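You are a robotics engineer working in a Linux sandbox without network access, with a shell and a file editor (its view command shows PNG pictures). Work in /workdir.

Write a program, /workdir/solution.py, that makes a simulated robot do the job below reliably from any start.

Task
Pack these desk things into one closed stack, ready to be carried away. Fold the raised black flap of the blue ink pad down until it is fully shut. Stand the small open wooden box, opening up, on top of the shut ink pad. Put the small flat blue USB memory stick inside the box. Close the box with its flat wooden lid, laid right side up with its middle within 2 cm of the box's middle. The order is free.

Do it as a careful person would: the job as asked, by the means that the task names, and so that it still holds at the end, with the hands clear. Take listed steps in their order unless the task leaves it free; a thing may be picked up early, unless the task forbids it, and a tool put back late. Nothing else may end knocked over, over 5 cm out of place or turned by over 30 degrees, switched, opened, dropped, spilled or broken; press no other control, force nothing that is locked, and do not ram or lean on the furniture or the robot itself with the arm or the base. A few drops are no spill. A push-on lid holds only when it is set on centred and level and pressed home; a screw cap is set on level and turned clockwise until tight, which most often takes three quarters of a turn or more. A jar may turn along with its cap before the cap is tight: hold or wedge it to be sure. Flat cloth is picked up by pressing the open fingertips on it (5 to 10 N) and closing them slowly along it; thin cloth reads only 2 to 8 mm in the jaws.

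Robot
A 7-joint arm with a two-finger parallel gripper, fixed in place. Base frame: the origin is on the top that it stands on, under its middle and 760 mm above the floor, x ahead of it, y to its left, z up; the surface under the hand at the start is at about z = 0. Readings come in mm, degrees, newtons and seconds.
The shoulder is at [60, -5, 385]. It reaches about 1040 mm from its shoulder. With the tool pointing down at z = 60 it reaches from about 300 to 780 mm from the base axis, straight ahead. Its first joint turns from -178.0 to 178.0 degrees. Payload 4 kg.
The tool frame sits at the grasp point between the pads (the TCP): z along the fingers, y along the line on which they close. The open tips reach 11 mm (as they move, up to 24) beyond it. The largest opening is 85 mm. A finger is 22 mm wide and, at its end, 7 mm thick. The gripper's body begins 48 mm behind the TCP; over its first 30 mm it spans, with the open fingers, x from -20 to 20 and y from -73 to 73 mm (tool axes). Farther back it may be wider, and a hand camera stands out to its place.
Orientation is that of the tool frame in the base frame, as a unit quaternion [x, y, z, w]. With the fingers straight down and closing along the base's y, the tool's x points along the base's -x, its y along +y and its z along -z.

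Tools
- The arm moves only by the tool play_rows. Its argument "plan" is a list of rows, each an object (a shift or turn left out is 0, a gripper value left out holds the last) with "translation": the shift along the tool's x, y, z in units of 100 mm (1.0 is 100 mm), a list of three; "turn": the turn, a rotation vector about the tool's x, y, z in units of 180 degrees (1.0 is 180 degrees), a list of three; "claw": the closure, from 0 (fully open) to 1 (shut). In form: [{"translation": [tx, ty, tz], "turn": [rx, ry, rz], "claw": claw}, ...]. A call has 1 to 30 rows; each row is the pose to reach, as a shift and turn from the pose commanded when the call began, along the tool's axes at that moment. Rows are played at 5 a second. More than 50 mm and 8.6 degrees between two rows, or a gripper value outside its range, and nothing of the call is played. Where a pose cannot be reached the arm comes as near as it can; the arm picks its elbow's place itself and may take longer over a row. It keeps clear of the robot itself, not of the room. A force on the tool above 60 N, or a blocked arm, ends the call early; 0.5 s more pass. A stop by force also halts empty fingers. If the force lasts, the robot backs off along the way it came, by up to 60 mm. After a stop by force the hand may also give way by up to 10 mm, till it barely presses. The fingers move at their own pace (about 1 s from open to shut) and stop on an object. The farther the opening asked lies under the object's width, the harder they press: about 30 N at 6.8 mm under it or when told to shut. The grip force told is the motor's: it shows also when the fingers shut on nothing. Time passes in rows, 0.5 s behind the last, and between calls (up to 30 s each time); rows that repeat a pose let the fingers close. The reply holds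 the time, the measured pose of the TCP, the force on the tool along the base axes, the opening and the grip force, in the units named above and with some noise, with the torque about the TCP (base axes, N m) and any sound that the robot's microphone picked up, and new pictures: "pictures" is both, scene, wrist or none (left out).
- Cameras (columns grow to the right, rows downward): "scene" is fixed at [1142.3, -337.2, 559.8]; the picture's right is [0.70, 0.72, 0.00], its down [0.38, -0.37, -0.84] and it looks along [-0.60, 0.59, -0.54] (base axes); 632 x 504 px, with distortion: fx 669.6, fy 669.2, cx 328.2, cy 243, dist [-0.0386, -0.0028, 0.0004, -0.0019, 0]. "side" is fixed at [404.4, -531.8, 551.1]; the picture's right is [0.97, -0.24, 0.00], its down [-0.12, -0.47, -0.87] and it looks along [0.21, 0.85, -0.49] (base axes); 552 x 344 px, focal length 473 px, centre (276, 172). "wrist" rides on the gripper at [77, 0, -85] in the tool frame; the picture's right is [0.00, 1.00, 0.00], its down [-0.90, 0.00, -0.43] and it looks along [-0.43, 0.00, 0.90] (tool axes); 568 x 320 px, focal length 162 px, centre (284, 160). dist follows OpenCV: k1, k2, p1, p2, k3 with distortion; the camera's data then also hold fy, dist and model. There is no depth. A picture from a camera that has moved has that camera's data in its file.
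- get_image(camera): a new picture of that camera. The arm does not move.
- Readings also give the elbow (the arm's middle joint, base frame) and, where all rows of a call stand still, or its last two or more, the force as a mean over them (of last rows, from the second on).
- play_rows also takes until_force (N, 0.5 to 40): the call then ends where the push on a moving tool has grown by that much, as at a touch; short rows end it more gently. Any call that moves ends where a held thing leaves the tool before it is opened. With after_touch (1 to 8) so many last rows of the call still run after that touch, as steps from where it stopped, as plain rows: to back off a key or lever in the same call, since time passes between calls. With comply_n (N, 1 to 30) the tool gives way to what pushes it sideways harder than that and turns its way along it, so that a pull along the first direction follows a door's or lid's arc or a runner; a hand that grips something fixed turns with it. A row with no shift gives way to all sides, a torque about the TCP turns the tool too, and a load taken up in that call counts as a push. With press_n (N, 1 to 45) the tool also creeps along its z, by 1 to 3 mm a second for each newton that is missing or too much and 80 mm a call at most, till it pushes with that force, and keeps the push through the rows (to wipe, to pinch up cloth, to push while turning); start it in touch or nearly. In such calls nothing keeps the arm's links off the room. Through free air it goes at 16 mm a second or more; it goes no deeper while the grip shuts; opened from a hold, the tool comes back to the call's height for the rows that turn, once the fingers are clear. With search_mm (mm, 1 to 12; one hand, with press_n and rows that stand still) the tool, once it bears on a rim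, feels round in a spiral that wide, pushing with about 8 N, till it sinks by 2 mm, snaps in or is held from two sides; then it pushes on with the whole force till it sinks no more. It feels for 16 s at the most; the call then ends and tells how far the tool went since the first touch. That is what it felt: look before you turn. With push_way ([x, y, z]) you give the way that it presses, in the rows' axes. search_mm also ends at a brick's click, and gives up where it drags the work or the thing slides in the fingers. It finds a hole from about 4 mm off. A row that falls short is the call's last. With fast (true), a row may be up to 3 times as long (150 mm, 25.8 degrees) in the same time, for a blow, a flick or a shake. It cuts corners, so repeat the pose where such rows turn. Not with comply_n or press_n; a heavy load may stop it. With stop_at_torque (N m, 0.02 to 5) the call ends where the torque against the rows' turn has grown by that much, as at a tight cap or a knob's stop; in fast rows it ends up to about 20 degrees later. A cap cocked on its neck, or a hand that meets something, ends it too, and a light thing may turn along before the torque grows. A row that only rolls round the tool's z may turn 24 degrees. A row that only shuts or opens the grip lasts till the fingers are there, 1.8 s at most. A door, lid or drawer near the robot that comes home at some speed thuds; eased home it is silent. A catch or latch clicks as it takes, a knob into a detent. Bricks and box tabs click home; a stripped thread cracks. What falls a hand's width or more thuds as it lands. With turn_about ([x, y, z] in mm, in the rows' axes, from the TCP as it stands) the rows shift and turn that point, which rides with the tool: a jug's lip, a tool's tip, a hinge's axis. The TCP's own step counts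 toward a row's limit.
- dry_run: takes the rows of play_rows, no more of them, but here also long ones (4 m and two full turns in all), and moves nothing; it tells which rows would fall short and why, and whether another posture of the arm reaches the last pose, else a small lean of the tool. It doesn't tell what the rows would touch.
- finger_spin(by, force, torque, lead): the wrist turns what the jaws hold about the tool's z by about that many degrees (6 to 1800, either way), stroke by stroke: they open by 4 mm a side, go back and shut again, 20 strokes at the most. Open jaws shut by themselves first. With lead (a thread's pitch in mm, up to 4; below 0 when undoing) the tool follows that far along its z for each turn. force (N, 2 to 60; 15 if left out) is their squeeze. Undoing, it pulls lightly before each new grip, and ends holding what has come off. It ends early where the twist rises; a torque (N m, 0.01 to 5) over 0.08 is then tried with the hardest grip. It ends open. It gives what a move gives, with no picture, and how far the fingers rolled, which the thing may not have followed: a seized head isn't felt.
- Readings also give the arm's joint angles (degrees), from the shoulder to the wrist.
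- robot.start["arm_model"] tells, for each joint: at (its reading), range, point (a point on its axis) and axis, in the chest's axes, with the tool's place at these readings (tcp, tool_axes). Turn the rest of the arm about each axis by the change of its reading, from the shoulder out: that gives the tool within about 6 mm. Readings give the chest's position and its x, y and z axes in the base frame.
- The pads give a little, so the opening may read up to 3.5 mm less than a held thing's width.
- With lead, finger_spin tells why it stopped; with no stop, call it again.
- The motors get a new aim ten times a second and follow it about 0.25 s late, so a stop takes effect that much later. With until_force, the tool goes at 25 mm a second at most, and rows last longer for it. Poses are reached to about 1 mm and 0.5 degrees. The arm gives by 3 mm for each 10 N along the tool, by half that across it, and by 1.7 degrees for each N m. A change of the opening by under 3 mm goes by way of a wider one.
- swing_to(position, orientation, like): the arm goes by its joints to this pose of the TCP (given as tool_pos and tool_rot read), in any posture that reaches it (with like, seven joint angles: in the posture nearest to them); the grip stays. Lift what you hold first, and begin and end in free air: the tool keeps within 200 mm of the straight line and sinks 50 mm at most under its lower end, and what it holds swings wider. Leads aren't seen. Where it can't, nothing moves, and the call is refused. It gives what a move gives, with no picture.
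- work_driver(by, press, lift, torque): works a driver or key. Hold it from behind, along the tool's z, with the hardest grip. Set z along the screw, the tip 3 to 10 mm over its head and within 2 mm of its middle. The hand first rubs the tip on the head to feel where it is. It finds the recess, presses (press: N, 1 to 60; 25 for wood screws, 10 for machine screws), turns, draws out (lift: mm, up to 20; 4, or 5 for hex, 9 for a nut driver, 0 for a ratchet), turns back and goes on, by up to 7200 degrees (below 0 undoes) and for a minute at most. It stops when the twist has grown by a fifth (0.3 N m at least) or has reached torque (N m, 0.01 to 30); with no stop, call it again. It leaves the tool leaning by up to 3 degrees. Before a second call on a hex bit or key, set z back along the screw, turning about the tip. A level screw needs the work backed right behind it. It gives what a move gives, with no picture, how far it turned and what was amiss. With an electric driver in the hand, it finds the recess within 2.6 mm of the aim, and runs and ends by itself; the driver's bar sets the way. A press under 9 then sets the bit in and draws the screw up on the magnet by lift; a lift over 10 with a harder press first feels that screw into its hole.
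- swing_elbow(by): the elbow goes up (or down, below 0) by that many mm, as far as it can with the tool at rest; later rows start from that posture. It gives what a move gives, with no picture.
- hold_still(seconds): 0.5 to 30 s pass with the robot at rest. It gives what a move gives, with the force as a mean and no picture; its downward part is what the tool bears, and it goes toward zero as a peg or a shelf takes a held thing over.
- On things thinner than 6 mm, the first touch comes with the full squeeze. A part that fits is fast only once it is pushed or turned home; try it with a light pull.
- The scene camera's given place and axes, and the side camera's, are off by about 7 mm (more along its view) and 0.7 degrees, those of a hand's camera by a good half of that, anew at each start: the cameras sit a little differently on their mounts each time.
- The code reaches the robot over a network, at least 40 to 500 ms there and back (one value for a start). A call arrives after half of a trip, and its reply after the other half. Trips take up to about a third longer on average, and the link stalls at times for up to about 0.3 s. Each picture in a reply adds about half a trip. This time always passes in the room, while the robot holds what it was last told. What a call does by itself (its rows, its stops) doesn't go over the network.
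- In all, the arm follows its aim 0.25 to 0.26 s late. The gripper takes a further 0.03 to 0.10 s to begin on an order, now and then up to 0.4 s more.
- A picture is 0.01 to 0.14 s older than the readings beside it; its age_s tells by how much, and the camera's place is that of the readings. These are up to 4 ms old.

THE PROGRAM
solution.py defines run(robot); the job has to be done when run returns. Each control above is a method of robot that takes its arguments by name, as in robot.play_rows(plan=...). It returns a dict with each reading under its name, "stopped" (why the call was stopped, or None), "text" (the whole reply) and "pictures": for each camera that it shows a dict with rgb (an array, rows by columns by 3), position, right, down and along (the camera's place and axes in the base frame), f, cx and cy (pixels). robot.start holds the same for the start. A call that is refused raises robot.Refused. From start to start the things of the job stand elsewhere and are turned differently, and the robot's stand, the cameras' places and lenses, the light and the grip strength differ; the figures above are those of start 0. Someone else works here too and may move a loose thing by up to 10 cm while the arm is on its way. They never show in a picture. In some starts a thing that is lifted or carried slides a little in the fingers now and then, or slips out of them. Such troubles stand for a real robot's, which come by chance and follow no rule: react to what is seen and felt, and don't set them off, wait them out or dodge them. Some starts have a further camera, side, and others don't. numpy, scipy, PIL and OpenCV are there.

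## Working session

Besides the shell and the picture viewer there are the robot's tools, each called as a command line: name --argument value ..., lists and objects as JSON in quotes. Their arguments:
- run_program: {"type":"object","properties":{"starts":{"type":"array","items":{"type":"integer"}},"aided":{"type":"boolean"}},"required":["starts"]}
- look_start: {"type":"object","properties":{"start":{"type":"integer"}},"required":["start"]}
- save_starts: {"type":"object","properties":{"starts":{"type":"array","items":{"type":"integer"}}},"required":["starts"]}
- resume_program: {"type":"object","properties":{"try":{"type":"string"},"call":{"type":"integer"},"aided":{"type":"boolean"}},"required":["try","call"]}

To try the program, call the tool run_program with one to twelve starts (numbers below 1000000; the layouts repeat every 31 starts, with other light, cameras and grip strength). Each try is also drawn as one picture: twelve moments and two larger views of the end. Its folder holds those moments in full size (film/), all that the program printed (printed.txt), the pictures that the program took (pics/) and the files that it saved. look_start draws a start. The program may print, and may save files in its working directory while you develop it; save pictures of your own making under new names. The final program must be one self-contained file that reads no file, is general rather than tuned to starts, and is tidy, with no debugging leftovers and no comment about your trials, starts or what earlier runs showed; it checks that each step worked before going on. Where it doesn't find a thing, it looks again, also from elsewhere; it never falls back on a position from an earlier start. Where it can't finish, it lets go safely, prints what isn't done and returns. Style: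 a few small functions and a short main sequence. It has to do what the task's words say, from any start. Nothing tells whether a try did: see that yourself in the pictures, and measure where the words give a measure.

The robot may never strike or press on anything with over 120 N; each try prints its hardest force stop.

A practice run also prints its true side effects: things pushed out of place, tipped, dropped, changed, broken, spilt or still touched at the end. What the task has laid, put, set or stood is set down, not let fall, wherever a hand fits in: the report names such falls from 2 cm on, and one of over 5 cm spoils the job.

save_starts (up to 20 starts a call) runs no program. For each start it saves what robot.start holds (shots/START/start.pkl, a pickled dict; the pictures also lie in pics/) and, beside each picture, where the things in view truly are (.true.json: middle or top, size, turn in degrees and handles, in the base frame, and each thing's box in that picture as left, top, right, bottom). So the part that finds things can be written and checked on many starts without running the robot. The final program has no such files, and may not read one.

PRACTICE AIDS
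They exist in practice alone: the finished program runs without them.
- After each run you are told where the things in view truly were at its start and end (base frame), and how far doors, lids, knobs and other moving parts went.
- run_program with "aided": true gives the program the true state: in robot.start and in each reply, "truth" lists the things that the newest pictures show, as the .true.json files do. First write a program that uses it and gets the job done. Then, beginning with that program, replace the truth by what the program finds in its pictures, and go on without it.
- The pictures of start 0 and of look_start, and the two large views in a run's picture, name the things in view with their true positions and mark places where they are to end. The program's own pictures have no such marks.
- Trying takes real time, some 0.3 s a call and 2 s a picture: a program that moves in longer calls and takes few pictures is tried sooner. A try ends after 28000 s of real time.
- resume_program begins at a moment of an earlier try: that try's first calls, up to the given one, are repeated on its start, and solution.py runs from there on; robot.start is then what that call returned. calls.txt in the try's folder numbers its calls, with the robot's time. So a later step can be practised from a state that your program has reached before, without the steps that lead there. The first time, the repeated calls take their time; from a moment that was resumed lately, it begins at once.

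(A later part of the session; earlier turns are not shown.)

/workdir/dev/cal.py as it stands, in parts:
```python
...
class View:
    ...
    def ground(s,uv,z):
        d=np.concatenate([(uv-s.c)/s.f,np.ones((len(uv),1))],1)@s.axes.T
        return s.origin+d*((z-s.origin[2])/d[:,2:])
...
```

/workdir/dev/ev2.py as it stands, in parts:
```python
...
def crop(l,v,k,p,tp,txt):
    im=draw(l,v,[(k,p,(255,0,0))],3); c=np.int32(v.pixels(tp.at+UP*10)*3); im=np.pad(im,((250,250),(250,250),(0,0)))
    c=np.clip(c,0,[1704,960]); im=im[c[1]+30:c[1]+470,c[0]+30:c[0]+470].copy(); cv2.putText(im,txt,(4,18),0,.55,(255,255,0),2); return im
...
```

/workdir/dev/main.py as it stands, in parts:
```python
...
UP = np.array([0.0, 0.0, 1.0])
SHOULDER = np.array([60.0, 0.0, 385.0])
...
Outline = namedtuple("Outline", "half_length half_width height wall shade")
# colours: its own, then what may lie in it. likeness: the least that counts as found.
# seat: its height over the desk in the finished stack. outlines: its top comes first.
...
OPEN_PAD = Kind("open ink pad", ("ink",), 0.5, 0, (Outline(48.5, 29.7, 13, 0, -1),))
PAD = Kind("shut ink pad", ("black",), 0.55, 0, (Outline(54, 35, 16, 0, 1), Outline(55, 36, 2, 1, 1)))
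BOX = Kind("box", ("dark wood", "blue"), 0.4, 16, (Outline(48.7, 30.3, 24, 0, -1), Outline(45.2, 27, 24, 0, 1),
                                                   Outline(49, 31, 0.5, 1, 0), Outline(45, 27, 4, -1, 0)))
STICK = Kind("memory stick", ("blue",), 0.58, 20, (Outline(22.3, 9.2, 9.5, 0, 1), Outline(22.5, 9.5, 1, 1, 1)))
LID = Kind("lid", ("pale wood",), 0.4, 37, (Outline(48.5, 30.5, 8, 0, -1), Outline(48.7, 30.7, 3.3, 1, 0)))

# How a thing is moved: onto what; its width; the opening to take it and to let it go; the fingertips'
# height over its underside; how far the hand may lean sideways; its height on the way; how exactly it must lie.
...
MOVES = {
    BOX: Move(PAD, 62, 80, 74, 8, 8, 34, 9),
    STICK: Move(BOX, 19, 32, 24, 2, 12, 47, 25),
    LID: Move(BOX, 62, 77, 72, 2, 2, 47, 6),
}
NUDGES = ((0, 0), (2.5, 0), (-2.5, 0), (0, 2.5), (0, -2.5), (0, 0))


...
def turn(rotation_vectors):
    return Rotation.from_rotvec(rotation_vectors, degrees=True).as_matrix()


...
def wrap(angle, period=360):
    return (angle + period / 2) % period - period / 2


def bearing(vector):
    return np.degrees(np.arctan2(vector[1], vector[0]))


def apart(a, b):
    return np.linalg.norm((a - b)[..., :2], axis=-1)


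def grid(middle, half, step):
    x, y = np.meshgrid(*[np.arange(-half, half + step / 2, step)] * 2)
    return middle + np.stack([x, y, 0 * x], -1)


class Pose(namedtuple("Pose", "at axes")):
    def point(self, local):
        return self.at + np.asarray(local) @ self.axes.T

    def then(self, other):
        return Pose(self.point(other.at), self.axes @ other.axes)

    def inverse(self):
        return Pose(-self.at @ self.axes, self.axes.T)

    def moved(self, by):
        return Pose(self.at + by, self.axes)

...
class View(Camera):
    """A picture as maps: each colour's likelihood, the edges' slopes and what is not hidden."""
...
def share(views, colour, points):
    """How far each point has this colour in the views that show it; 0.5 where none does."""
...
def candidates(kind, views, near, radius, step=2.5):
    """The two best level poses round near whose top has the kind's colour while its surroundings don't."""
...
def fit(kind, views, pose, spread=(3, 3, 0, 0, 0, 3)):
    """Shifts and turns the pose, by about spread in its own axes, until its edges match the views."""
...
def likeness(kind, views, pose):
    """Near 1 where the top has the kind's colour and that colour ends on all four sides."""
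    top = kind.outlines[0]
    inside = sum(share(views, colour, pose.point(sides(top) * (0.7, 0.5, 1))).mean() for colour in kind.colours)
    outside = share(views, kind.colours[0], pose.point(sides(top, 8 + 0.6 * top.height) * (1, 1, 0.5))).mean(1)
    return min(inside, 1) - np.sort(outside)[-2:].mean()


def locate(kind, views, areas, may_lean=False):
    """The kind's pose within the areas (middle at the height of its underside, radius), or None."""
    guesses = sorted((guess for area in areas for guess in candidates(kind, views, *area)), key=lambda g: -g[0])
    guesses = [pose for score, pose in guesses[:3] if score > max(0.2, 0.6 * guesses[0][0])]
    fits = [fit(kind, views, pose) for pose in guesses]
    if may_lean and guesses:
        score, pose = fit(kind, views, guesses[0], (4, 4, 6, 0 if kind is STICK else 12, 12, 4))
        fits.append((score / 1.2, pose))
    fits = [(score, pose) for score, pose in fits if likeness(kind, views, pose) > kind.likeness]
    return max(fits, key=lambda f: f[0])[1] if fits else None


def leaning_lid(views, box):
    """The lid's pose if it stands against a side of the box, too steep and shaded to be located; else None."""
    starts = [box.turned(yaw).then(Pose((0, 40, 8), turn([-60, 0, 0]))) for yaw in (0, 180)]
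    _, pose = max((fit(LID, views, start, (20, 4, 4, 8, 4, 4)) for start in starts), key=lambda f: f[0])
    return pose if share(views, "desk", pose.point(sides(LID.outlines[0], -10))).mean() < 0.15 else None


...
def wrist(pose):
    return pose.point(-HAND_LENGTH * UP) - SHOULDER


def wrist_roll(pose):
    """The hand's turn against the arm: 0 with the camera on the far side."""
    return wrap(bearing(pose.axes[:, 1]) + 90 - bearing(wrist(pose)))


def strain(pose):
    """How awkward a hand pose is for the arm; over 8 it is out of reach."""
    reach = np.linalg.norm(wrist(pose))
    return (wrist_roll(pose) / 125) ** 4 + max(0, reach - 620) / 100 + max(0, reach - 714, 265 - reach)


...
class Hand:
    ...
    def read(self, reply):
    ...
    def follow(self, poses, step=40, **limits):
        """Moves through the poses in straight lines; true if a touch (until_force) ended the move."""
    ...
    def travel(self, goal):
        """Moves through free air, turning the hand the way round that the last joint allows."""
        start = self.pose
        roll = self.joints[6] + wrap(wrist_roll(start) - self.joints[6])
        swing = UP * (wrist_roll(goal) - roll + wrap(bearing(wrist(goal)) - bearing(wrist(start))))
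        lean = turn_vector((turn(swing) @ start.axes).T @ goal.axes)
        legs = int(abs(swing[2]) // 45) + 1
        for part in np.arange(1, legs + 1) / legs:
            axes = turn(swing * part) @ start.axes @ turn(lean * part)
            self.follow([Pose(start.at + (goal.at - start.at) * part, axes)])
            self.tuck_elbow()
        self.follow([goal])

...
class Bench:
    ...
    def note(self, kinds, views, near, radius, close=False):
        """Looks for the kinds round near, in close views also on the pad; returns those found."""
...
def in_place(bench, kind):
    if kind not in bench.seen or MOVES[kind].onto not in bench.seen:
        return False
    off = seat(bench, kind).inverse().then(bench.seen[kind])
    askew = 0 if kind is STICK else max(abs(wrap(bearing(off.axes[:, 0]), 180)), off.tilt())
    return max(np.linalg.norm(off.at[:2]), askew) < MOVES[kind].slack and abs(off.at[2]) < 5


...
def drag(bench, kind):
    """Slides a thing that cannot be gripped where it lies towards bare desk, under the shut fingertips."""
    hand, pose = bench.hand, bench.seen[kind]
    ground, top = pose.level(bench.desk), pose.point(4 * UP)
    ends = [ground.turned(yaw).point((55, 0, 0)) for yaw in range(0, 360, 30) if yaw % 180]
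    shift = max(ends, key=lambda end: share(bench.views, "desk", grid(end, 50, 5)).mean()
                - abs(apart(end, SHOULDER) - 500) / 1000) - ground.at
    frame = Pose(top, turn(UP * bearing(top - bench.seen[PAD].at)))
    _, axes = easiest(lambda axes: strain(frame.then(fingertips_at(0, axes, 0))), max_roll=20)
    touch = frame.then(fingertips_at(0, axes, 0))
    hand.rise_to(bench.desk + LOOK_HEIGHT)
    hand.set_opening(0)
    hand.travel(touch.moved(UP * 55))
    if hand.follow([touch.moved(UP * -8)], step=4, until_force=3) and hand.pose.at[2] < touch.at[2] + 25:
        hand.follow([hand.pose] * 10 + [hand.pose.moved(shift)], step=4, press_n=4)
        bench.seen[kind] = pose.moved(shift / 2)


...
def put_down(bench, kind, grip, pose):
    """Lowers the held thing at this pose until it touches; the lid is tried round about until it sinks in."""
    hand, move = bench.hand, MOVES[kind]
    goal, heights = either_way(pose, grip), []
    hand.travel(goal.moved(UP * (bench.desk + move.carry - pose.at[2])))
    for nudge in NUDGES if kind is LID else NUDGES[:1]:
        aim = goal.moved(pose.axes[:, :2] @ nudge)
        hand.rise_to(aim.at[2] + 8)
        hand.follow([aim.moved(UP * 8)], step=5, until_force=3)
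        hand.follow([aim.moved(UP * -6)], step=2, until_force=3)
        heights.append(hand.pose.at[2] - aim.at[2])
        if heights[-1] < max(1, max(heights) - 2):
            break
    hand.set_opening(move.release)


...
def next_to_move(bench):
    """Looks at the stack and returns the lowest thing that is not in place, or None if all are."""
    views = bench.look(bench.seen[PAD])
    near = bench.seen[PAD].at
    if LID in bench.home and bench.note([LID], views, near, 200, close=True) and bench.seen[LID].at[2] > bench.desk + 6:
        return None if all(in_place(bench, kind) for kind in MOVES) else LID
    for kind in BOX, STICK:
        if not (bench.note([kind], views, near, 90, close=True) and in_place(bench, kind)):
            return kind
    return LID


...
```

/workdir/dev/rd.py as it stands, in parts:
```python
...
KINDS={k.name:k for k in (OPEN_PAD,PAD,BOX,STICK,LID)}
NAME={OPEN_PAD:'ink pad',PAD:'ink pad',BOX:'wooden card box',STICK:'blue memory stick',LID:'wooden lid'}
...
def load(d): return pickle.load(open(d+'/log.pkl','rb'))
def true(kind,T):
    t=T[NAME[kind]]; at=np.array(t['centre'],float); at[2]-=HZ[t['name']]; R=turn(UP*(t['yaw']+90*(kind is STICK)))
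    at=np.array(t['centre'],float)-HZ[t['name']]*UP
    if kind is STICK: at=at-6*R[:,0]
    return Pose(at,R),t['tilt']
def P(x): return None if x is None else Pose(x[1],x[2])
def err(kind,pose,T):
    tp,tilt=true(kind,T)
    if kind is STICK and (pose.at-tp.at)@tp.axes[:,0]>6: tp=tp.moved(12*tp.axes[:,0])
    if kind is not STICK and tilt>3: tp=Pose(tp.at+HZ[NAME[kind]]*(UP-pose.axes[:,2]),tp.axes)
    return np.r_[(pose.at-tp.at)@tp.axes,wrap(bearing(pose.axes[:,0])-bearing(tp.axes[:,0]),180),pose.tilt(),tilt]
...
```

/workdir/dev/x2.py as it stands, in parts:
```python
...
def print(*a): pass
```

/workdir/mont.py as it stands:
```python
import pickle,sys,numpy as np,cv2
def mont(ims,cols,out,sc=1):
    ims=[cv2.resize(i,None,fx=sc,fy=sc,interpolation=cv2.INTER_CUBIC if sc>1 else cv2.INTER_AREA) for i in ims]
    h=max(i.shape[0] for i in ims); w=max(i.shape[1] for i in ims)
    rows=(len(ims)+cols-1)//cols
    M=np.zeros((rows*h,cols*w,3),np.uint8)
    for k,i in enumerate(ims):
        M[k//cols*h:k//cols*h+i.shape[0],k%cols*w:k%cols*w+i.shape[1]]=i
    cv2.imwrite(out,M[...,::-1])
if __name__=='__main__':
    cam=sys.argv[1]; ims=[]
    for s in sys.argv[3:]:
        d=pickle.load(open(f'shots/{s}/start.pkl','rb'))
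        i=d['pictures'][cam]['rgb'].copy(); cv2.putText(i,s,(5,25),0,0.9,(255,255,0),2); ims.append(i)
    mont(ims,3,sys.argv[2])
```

```bash
cd /workdir && python - <<'E'
s=open('dev/main.py').read()
def rep(a,b):
    global s
    assert s.count(a)==1,(s.count(a),a)
    s=s.replace(a,b)
rep('''        """Moves through free air, turning the hand the way round that the last joint allows."""
        start = self.pose
''','''        """Moves through free air on an arc round the base, turning the hand the way that the last joint allows."""
        start = self.pose
        sweep = UP * wrap(bearing(goal.at) - bearing(start.at))
''')
rep('''        legs = int(abs(swing[2]) // 45) + 1
''','''        legs = int(max(abs(swing[2]) / 45, abs(sweep[2]) / 15)) + 1
''')
rep('''            axes = turn(swing * part) @ start.axes @ turn(lean * part)
            self.follow([Pose(start.at + (goal.at - start.at) * part, axes)])
''','''            at = turn(sweep * part) @ (start.at + (turn(-sweep) @ goal.at - start.at) * part)
            self.follow([Pose(at, turn(swing * part) @ start.axes @ turn(lean * part))])
''')
rep('''    reach = np.linalg.norm(wrist(pose))
    return (wrist_roll(pose) / 125) ** 4 + max(0, reach - 620) / 100 + max(0, reach - 714, 265 - reach)
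''','''    reach, out = np.linalg.norm(wrist(pose)), apart(wrist(pose), 0)
    comfort = (wrist_roll(pose) / 125) ** 4 + max(0, reach - 620) / 100 + max(0, 430 - out) / 50
    return comfort + max(0, reach - 714, 265 - reach)
''')
rep("(Outline(48.7, 30.3, 24, 0, -1), Outline(45.2, 27, 24, 0, 1),","(Outline(48.7, 30.3, 23.5, 0, -1), Outline(45.2, 27, 23.5, 0, 1),")
rep('''NUDGES = ((0, 0), (2.5, 0), (-2.5, 0), (0, 2.5), (0, -2.5), (0, 0))
''','''# Shifts and turns at which the lid is tried when it does not sink in.
NUDGES = ((0, 0, 0), (2, 0, 0), (-2, 0, 0), (0, 1.5, 0), (0, -1.5, 0), (0, 0, 1.2), (0, 0, -1.2),
          (2, 1.5, 0), (-2, 1.5, 0), (2, -1.5, 0), (-2, -1.5, 0), (0, 0, 0))
''')
rep('''    for nudge in NUDGES if kind is LID else NUDGES[:1]:
        aim = goal.moved(pose.axes[:, :2] @ nudge)
''','''    for x, y, yaw in NUDGES if kind is LID else NUDGES[:1]:
        aim = pose.then(Pose((x, y, 0), turn(UP * yaw))).then(pose.inverse()).then(goal)
''')
open('dev/main.py','w').write(s)
E
nproc; cat > dev/hyp.py <<'E'
import os; os.environ['OMP_NUM_THREADS']=os.environ['OPENBLAS_NUM_THREADS']='1'
import sys; sys.path[:0]=['dev','.']
from rd import *
from multiprocessing import Pool
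cv2.setNumThreads(1)
def job(d):
    D=load(d); out=[]; seen={}
    for e in D['log']:
        if e[0]=='out' and e[1]=='locate':
            k=KINDS[e[2][0]]; i=e[2][1][-1][1]; T=D['pics'][i]['truth']
            if D['pics'][i]['cam']=='scene' or not T or NAME[k] not in T or i>130: continue
            V=[View(D['pics'][v[1]]['pic'],v[2]) for v in e[2][1]]
            g=sorted((g for a in e[2][2] for g in candidates(k,V,np.array(a[0]),a[1])),key=lambda g:-g[0]); H=[]
            for n,(s,p) in enumerate(g[:4]):
                if s<0.15: continue
                for lean in range(1+(n==0 and e[3].get('may_lean',False))):
                    f,q=fit(k,V,p,(4,4,6,12*(k is not STICK),12,4) if lean else (3,3,0,0,0,3)); H.append((s,n,lean,f,likeness(k,V,q),*err(k,q,T)))
            out.append((d,i,k.name,len(V),e[4] is not None,np.array(H).reshape(-1,11)))
    return out
if __name__=='__main__':
    ds=[d for p in sys.argv[2:] for d in glob.glob(p)]
    with Pool() as p: R=sum(p.map(job,ds,1),[])
    pickle.dump(R,open(sys.argv[1],'wb')); print(len(R))
E
time python dev/hyp.py dev/hyp1.pkl 'runs/013*' 'runs/015*' 'runs/016*' 'runs/017*'
```

```text
2
597
real	7m58.412s
user	15m33.519s
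sys	0m8.468s
```

```bash
cd /workdir && cat > dev/hyp2.py <<'E'
import sys; sys.path[:0]=['dev','.']
from rd import *
from PIL import Image,ImageDraw
R=sum((pickle.load(open(f,'rb')) for f in sys.argv[1:]),[])
im=Image.new('RGB',(1250,520),'white'); dr=ImageDraw.Draw(im)
for c,k in enumerate(KINDS.values()):
  for r,nv in enumerate((2,4)):
    X=lambda l:c*250+20+(l+.2)/1.2*220; Y=lambda f:r*260+245-f/(7 if k is BOX else 4)*235
    dr.text((c*250+20,r*260),k.name+' %d'%nv,fill='black')
    for l in (0,.2,.4,.6,.8): dr.line([X(l),Y(0),X(l),r*260+12],fill='#ddd'); dr.text((X(l)-5,Y(0)),str(l),fill='black')
    for f in range(0,7 if k is BOX else 4): dr.line([X(-.2),Y(f),X(1),Y(f)],fill='#ddd'); dr.text((X(-.2)-10,Y(f)-5),str(f),fill='black')
    dr.line([X(k.likeness),Y(0),X(k.likeness),r*260+12],fill='black')
    for d,i,n,v,ok,H in R:
        if n!=k.name or v!=nv: continue
        good=(np.hypot(H[:,5],H[:,6])<6)&(abs(H[:,7])<6)&(abs(H[:,8])<10)
        for h,g in zip(H,good):
            if h[2] and g and good[H[:,2]==0].any(): continue
            f=h[3]/(1.2 if h[2] else 1); col='green' if g else 'orange' if good.any() else 'red'
            dr.ellipse([X(h[4])-2,Y(f)-2,X(h[4])+2,Y(f)+2],outline=col)
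im.save('v/a.png')
E
python dev/hyp2.py dev/hyp1.pkl
```

```text
(no output)
```

View /workdir/v/a.png

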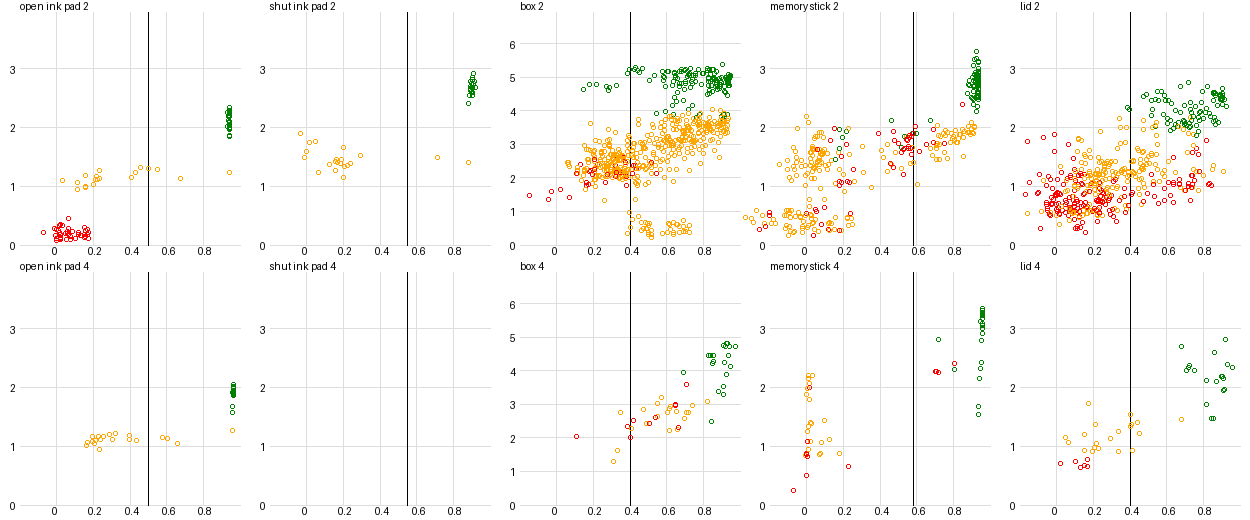

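```bash
cd /workdir && cat dev/ev5.py | head -20; cat > dev/hyp3.py <<'E'
import os; os.environ['OMP_NUM_THREADS']=os.environ['OPENBLAS_NUM_THREADS']='1'
import sys; sys.path[:0]=['dev','.']
from rd import *
from multiprocessing import Pool
cv2.setNumThreads(1)
def job(s):
    r=pickle.load(open(f'shots/{s}/start.pkl','rb')); V=[View(r['pictures']['scene'])]; out=[]
    T=json.load(open(glob.glob(f'shots/{s}/pics/*scene.true.json')[0])); T=T.get('things',T) if isinstance(T,dict) else T; T={t['name']:t for t in T}
    for k in OPEN_PAD,BOX,STICK,LID:
        H=[]
        for n,(sc,p) in enumerate(candidates(k,V,np.array(r['tool_pos'])*(1,1,0),500)):
            if sc<.2: continue
            f,q=fit(k,V,p); e=err(k,q,T) if NAME[k] in T else np.full(6,999.)
            e[:4]*=(0.05,0.05,0,0); H.append((sc,n,0,f,likeness(k,V,q),*e))
        out.append((s,0,k.name,4,0,np.array(H).reshape(-1,11)))
    return out
if __name__=='__main__':
    with Pool() as p: R=sum(p.map(job,range(40),1),[])
    pickle.dump(R,open('dev/hyp3.pkl','wb'))
E
python dev/hyp3.py; python dev/hyp2.py dev/hyp3.pkl; python -c "
from PIL import Image; Image.open('v/a.png').crop((0,260,1250,520)).save('v/a.png')"
cat > dev/t11.py <<'E'
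import sys; sys.path[:0]=['dev','.']
from rd import *
EDGE=STICK._replace(outlines=(Outline(22.3,4.7,18.5,0,1),Outline(22.5,5,1,1,1)))
for d,lo,hi in (('runs/016_start9',34,72),('runs/016_start3',34,60),('runs/017_start57',0,40),('runs/015_start7',38,50)):
  D=load(d)
  for e in D['log']:
    if e[0]=='out' and e[1]=='locate' and e[2][0]==STICK.name and len(e[2][1])==2 and lo<=e[2][1][-1][1]<=hi:
        V=[View(D['pics'][v[1]]['pic'],v[2]) for v in e[2][1]]; i=e[2][1][-1][1]; T=D['pics'][i]['truth']; o=[]
        for k in STICK,EDGE:
            g=sorted((g for a in e[2][2] for g in candidates(k,V,np.array(a[0]),a[1])),key=lambda g:-g[0])
            f,q=max((fit(k,V,p) for _,p in g[:2]),key=lambda f:f[0]); o.append('%.2f e%.2f l%.2f %s'%(g[0][0],f,likeness(k,V,q),err(STICK,q,T)[:4].round().astype(int).tolist()))
        print(d[-6:],i,T['blue memory stick']['centre'][2],' | '.join(o))
E
python dev/t11.py
```

```text
import sys; sys.path[:0]=['dev','.']
import pickle,glob,json,time
from main import *
np.set_printoptions(precision=2,suppress=True,linewidth=200)
N={OPEN_PAD:'ink pad',BOX:'wooden card box',STICK:'blue memory stick',LID:'wooden lid'}
for s in range(int(sys.argv[1]),int(sys.argv[2])):
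    d=pickle.load(open(f'shots/{s}/start.pkl','rb')); t=time.time()
    T={t['name']:t for t in json.load(open(glob.glob(f'shots/{s}/pics/*scene*.true.json')[0]))['things']}
    v=View(d['pictures']['scene']); o=[]; P=[]
    for k,n in N.items():
        p=locate(k,[v],[(np.array(d['tool_pos'])*(1,1,0),500)])
        o.append('  --    ' if p is None else '%4d %.2f'%(apart(p.at,np.array(T[n]['centre'])),likeness(k,[v],p)))
        if p is not None: P.append(p.at)
    print(s,*o,'| %d'%apart(np.mean(P,0),np.mean([T[n]['centre'] for n in N.values()],0)),'%.1fs'%(time.time()-t),sep=' |')
start9 35 5.0 0.92 e2.85 l0.94 [-1, 1, 0, -1] | 0.91 e1.97 l0.93 [0, 5, 0, -1]
start9 40 10.0 0.51 e1.85 l0.55 [1, -2, -5, -10] | 0.81 e2.43 l0.93 [-1, 0, -5, -9]
start9 42 10.0 0.52 e1.84 l0.54 [1, -4, -5, -8] | 0.86 e2.74 l0.93 [0, 0, -5, -9]
start9 48 10.0 0.54 e1.91 l0.60 [0, -4, -5, -10] | 0.86 e2.62 l0.93 [0, 0, -5, -9]
start9 51 10.0 0.40 e1.60 l0.61 [-1, -1, -5, -35] | 0.64 e2.34 l0.94 [-1, -2, -5, -24]
start9 53 10.0 0.60 e1.74 l0.69 [-2, -4, -5, -28] | 0.87 e2.34 l0.93 [-1, -2, -5, -25]
start9 56 10.0 0.44 e2.01 l0.59 [1, 3, -5, 24] | 0.68 e2.61 l0.93 [-2, 2, -5, 28]
start9 58 10.0 0.51 e1.86 l0.56 [3, 1, -5, 25] | 0.85 e2.48 l0.93 [-2, 3, -5, 27]
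start9 64 10.0 0.51 e1.82 l0.56 [2, 1, -5, 25] | 0.86 e2.48 l0.93 [-2, 3, -5, 27]
start9 70 10.0 0.50 e1.78 l0.55 [3, 1, -5, 25] | 0.86 e2.51 l0.93 [-2, 2, -5, 28]
start3 35 5.0 0.93 e2.92 l0.94 [0, 1, 0, 0] | 0.91 e1.96 l0.94 [4, 5, 0, 1]
start3 40 5.0 0.89 e2.85 l0.93 [0, 0, 0, -1] | 0.88 e2.08 l0.94 [4, 4, 0, 1]
start3 42 5.0 0.90 e2.86 l0.93 [0, 0, 0, 1] | 0.88 e2.14 l0.94 [3, -4, 0, 1]
start3 45 8.0 0.54 e1.95 l0.76 [2, 7, 17, 2] | 0.62 e2.11 l0.55 [-3, -6, -3, 19]
start3 47 8.0 0.91 e2.52 l0.93 [-1, 0, -3, 3] | 0.89 e1.90 l0.94 [2, -4, -3, 4]
start3 52 5.0 0.87 e3.29 l0.93 [0, 0, 0, -1] | 0.90 e1.92 l0.89 [4, 4, 0, -2]
start3 54 5.0 0.87 e2.86 l0.93 [0, 0, 0, 0] | 0.90 e1.86 l0.93 [0, -3, 0, 1]
start3 57 5.0 0.85 e2.75 l0.93 [0, 1, 0, 0] | 0.89 e1.79 l0.93 [0, 3, 0, 5]
start3 59 5.0 0.89 e2.60 l0.93 [1, 0, 0, 0] | 0.89 e1.87 l0.93 [0, -5, 0, -1]
tart57 26 5.0 0.01 e0.96 l0.01 [151, 200, 20, -73] | 0.05 e0.53 l0.00 [180, 226, 0, 20]
tart57 28 5.0 0.88 e2.84 l0.94 [1, 0, 0, 0] | 0.88 e1.88 l0.93 [-5, 5, 0, 1]
tart57 31 5.0 0.01 e1.00 l0.01 [143, 223, 0, -61] | 0.04 e1.04 l0.01 [136, 200, 20, -63]
tart57 33 5.0 0.89 e3.12 l0.94 [1, 0, 0, -1] | 0.88 e1.78 l0.93 [2, 4, 0, -2]
tart57 36 5.0 0.01 e0.98 l0.01 [78, 221, 0, -46] | 0.04 e1.02 l0.01 [77, 198, 20, -48]
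tart57 38 5.0 0.88 e3.00 l0.93 [1, 0, 0, 0] | 0.88 e1.63 l0.92 [4, 5, 0, 3]
tart57 40 5.0 0.90 e2.91 l0.94 [1, 0, 0, 0] | 0.89 e1.84 l0.94 [1, 4, 0, 0]
start7 40 45.0 0.80 e2.01 l0.88 [-8, -3, -20, 1] | 0.82 e1.82 l0.93 [-7, 1, -20, -5]
start7 42 45.0 0.79 e1.81 l0.79 [-2, 7, -20, -1] | 0.82 e1.93 l0.92 [-4, 6, -20, 1]
start7 47 5.0 0.78 e2.89 l0.94 [1, 0, 0, -1] | 0.89 e1.87 l0.94 [1, 4, 0, -1]
start7 49 5.0 0.89 e2.82 l0.94 [1, 0, 0, 0] | 0.88 e1.85 l0.94 [2, 3, 0, 3]
```

View /workdir/v/a.png

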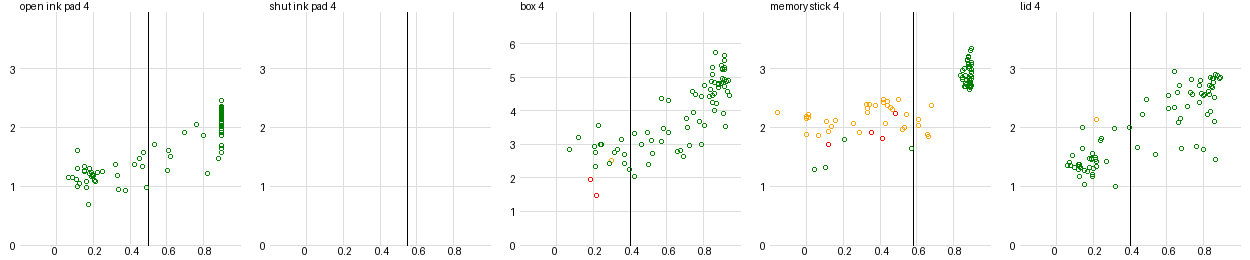

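```bash
cd /workdir && python - <<'E'
s=open('dev/main.py').read()
def rep(a,b):
    global s
    assert s.count(a)==1,(s.count(a),a)
    s=s.replace(a,b)
a=s.index('# colours: its own'); b=s.index('# How a thing is moved')
s=s[:a]+'''# colours: its own, then what may lie in it. likeness, edges: the least of each that counts as found.
# seat: its height over the desk in the finished stack. outlines: its top comes first.
Kind = namedtuple("Kind", "name colours likeness edges seat outlines")
OPEN_PAD = Kind("open ink pad", ("ink",), 0.5, 1.2, 0, (Outline(48.5, 29.7, 13, 0, -1),))
PAD = Kind("shut ink pad", ("black",), 0.5, 1.6, 0, (Outline(54, 35, 16, 0, 1), Outline(55, 36, 2, 1, 1)))
BOX = Kind("box", ("dark wood", "blue"), 0.1, 3.1, 16,
           (Outline(48.7, 30.3, 23.5, 0, -1), Outline(45.2, 27, 23.5, 0, 1),
            Outline(49, 31, 0.5, 1, 0), Outline(45, 27, 4, -1, 0)))
LID = Kind("lid", ("pale wood",), 0.3, 1.45, 37, (Outline(48.5, 30.5, 8, 0, -1), Outline(48.7, 30.7, 3.3, 1, 0)))
STICK = Kind("memory stick", ("blue",), 0.62, 1.4, 20, (Outline(22.3, 9.2, 9.5, 0, 1), Outline(22.5, 9.5, 1, 1, 1)))
STICK_ON_EDGE = STICK._replace(outlines=(Outline(22.3, 4.7, 18.5, 0, 1), Outline(22.5, 5, 1, 1, 1)))

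'''+s[b:]
a=s.index('def locate('); b=s.index('def leaning_lid')
s=s[:a]+'''def locate(kind, views, areas, may_lean=False):
    """The kind's pose within the areas (middle at the height of its underside, radius), or None."""
    guesses = sorted((guess for area in areas for guess in candidates(kind, views, *area)), key=lambda g: -g[0])
    guesses = [pose for score, pose in guesses[:4] if score > max(0.2, 0.6 * guesses[0][0])]
    fits = [(*fit(kind, views, pose), kind) for pose in guesses]
    if may_lean and guesses:
        edges, pose = fit(kind, views, guesses[0], (4, 4, 6, 0 if kind is STICK else 12, 12, 4))
        fits.append((edges / 1.2, pose, kind))
    if kind is STICK:
        fits += [(*fit(STICK_ON_EDGE, views, pose), STICK_ON_EDGE) for pose in guesses[:2]]
    for edges, pose, shape in sorted(fits, key=lambda f: -f[0]):
        if edges > kind.edges and likeness(shape, views, pose) > kind.likeness:
            return pose if shape is kind else pose.then(Pose((0, 4.7, 9.5), turn([90, 0, 0])))
    return None


'''+s[b:]
rep('''    if LID in bench.home and bench.note([LID], views, near, 200, close=True) and bench.seen[LID].at[2] > bench.desk + 6:
        return None if all(in_place(bench, kind) for kind in MOVES) else LID
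''','''    if LID in bench.home:
        if bench.note([LID], views, near, 200, close=True) and all(in_place(bench, kind) for kind in MOVES):
            return None
        if bench.seen[LID].at[2] > bench.desk + 4:
            return LID
''')
rep('''                - abs(apart(end, SHOULDER) - 500) / 1000) - ground.at
''','''                - abs(apart(end, SHOULDER) - 500) / 1000) - ground.at
    shift *= 0.55 if kind is STICK else 1
''')
open('dev/main.py','w').write(s)
E
cat > dev/t12.py <<'E'
import sys; sys.path[:0]=['dev','.']
from rd import *
for d,i,n,v,ok,H in pickle.load(open('dev/hyp1.pkl','rb')):
    k=KINDS[n]; f=H[:,3]/np.where(H[:,2],1.2,1); acc=(f>k.edges)&(H[:,4]>k.likeness)
    good=(np.hypot(H[:,5],H[:,6])<6)&(abs(H[:,7])<6)&(abs(H[:,8])<10)
    j=np.argmax(np.where(acc,f,-1)) if acc.any() else None
    if k is STICK and d.endswith('016_start9'): continue
    if j is None and good.any(): print('miss',d[5:],i,n,v,H[good][0,3:].round(1).tolist())
    if j is not None and not good[j]: print('wrong',d[5:],i,n,v,H[j,2:].round(1).tolist(),good.any())
o=[]
for d in sorted(glob.glob('runs/01[3-9]_start*')):
    if not os.path.exists(d+'/log.pkl'): continue
    D=load(d)
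    for e in D['log']:
        if e[0]=='out' and e[1]=='confirm' and e[2][0]=='box' and e[4]: c=e
        if e[0]=='out' and e[1]=='take_aim' and e[2][1]!='box' and e[4]:
            v=View(D['pics'][c[2][1][1]]['pic'],c[2][1][2]); pts=P(c[4]).point(grid(UP*14,40,2)*(1,.6,1))
            o.append((e[2][1][-3:],int((share([v],'blue',pts)>.6).sum()*2*1.2)))
print(sorted(x[1] for x in o if x[0]=='lid')); print(sorted(x[1] for x in o if x[0]!='lid'))
E
python dev/t12.py
```

```text
miss 013_start10 4 box 4 [2.5, 0.8, -0.6, -0.9, -0.5, 0.2, 0.0, 0.0]
miss 013_start29 29 memory stick 2 [1.9, 0.2, 4.0, 0.0, 0.1, -4.0, 0.0, 90.0]
wrong 015_start7 22 box 2 [0.0, 4.0, 0.8, -1.0, 1.8, -8.9, -0.3, 0.0, 18.0] True
miss 015_start7 33 memory stick 2 [2.0, 0.2, 5.7, -1.3, 0.1, -0.6, 0.0, 90.0]
miss 015_start7 61 memory stick 2 [2.3, 0.6, -5.3, 0.8, -4.5, -2.3, 19.1, 90.0]
wrong 015_start7 85 lid 2 [1.0, 2.1, 0.8, -6.7, -0.3, -11.2, 2.7, 46.3, 48.0] False
wrong 015_start7 106 lid 2 [1.0, 1.8, 0.6, 8.6, 3.6, 14.5, 1.4, 6.4, 0.0] False
wrong 015_start3 102 lid 2 [1.0, 2.0, 0.8, 0.6, 1.2, 14.5, 7.3, 21.3, 0.0] False
wrong 015_start3 116 lid 2 [1.0, 1.9, 0.7, -0.8, 6.2, 9.3, 4.6, 12.0, 0.0] False
wrong 015_start3 124 lid 2 [1.0, 1.9, 0.8, 0.7, 6.2, 10.3, 4.6, 12.2, 0.0] False
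wrong 016_start3 62 memory stick 2 [1.0, 2.4, 0.7, -7.7, 0.8, -4.0, -1.2, 20.7, 90.0] False
wrong 016_start3 105 box 4 [0.0, 3.6, 0.7, -0.9, -6.5, -16.0, 0.3, 0.0, 0.0] False
wrong 016_start12 45 memory stick 2 [0.0, 2.4, 0.9, 0.5, 0.7, -0.1, -10.5, 0.0, 90.0] False
wrong 016_start12 52 memory stick 2 [0.0, 1.9, 0.8, 2.7, -13.4, 19.9, 6.5, 0.0, 90.0] True
[516, 559, 580, 753, 763, 787, 787, 787, 787, 792, 792, 794, 794, 796, 799, 801, 801, 804, 808, 808, 808, 811, 811, 811, 813, 813, 816, 820, 832, 835, 842, 854, 876]
[0, 0, 0, 0, 0, 0, 0, 0, 0, 0, 0, 0, 0, 0, 0, 0, 0, 0, 0, 0, 0, 0, 0, 0, 0, 0, 0, 0, 0, 0, 0, 0, 0]
```

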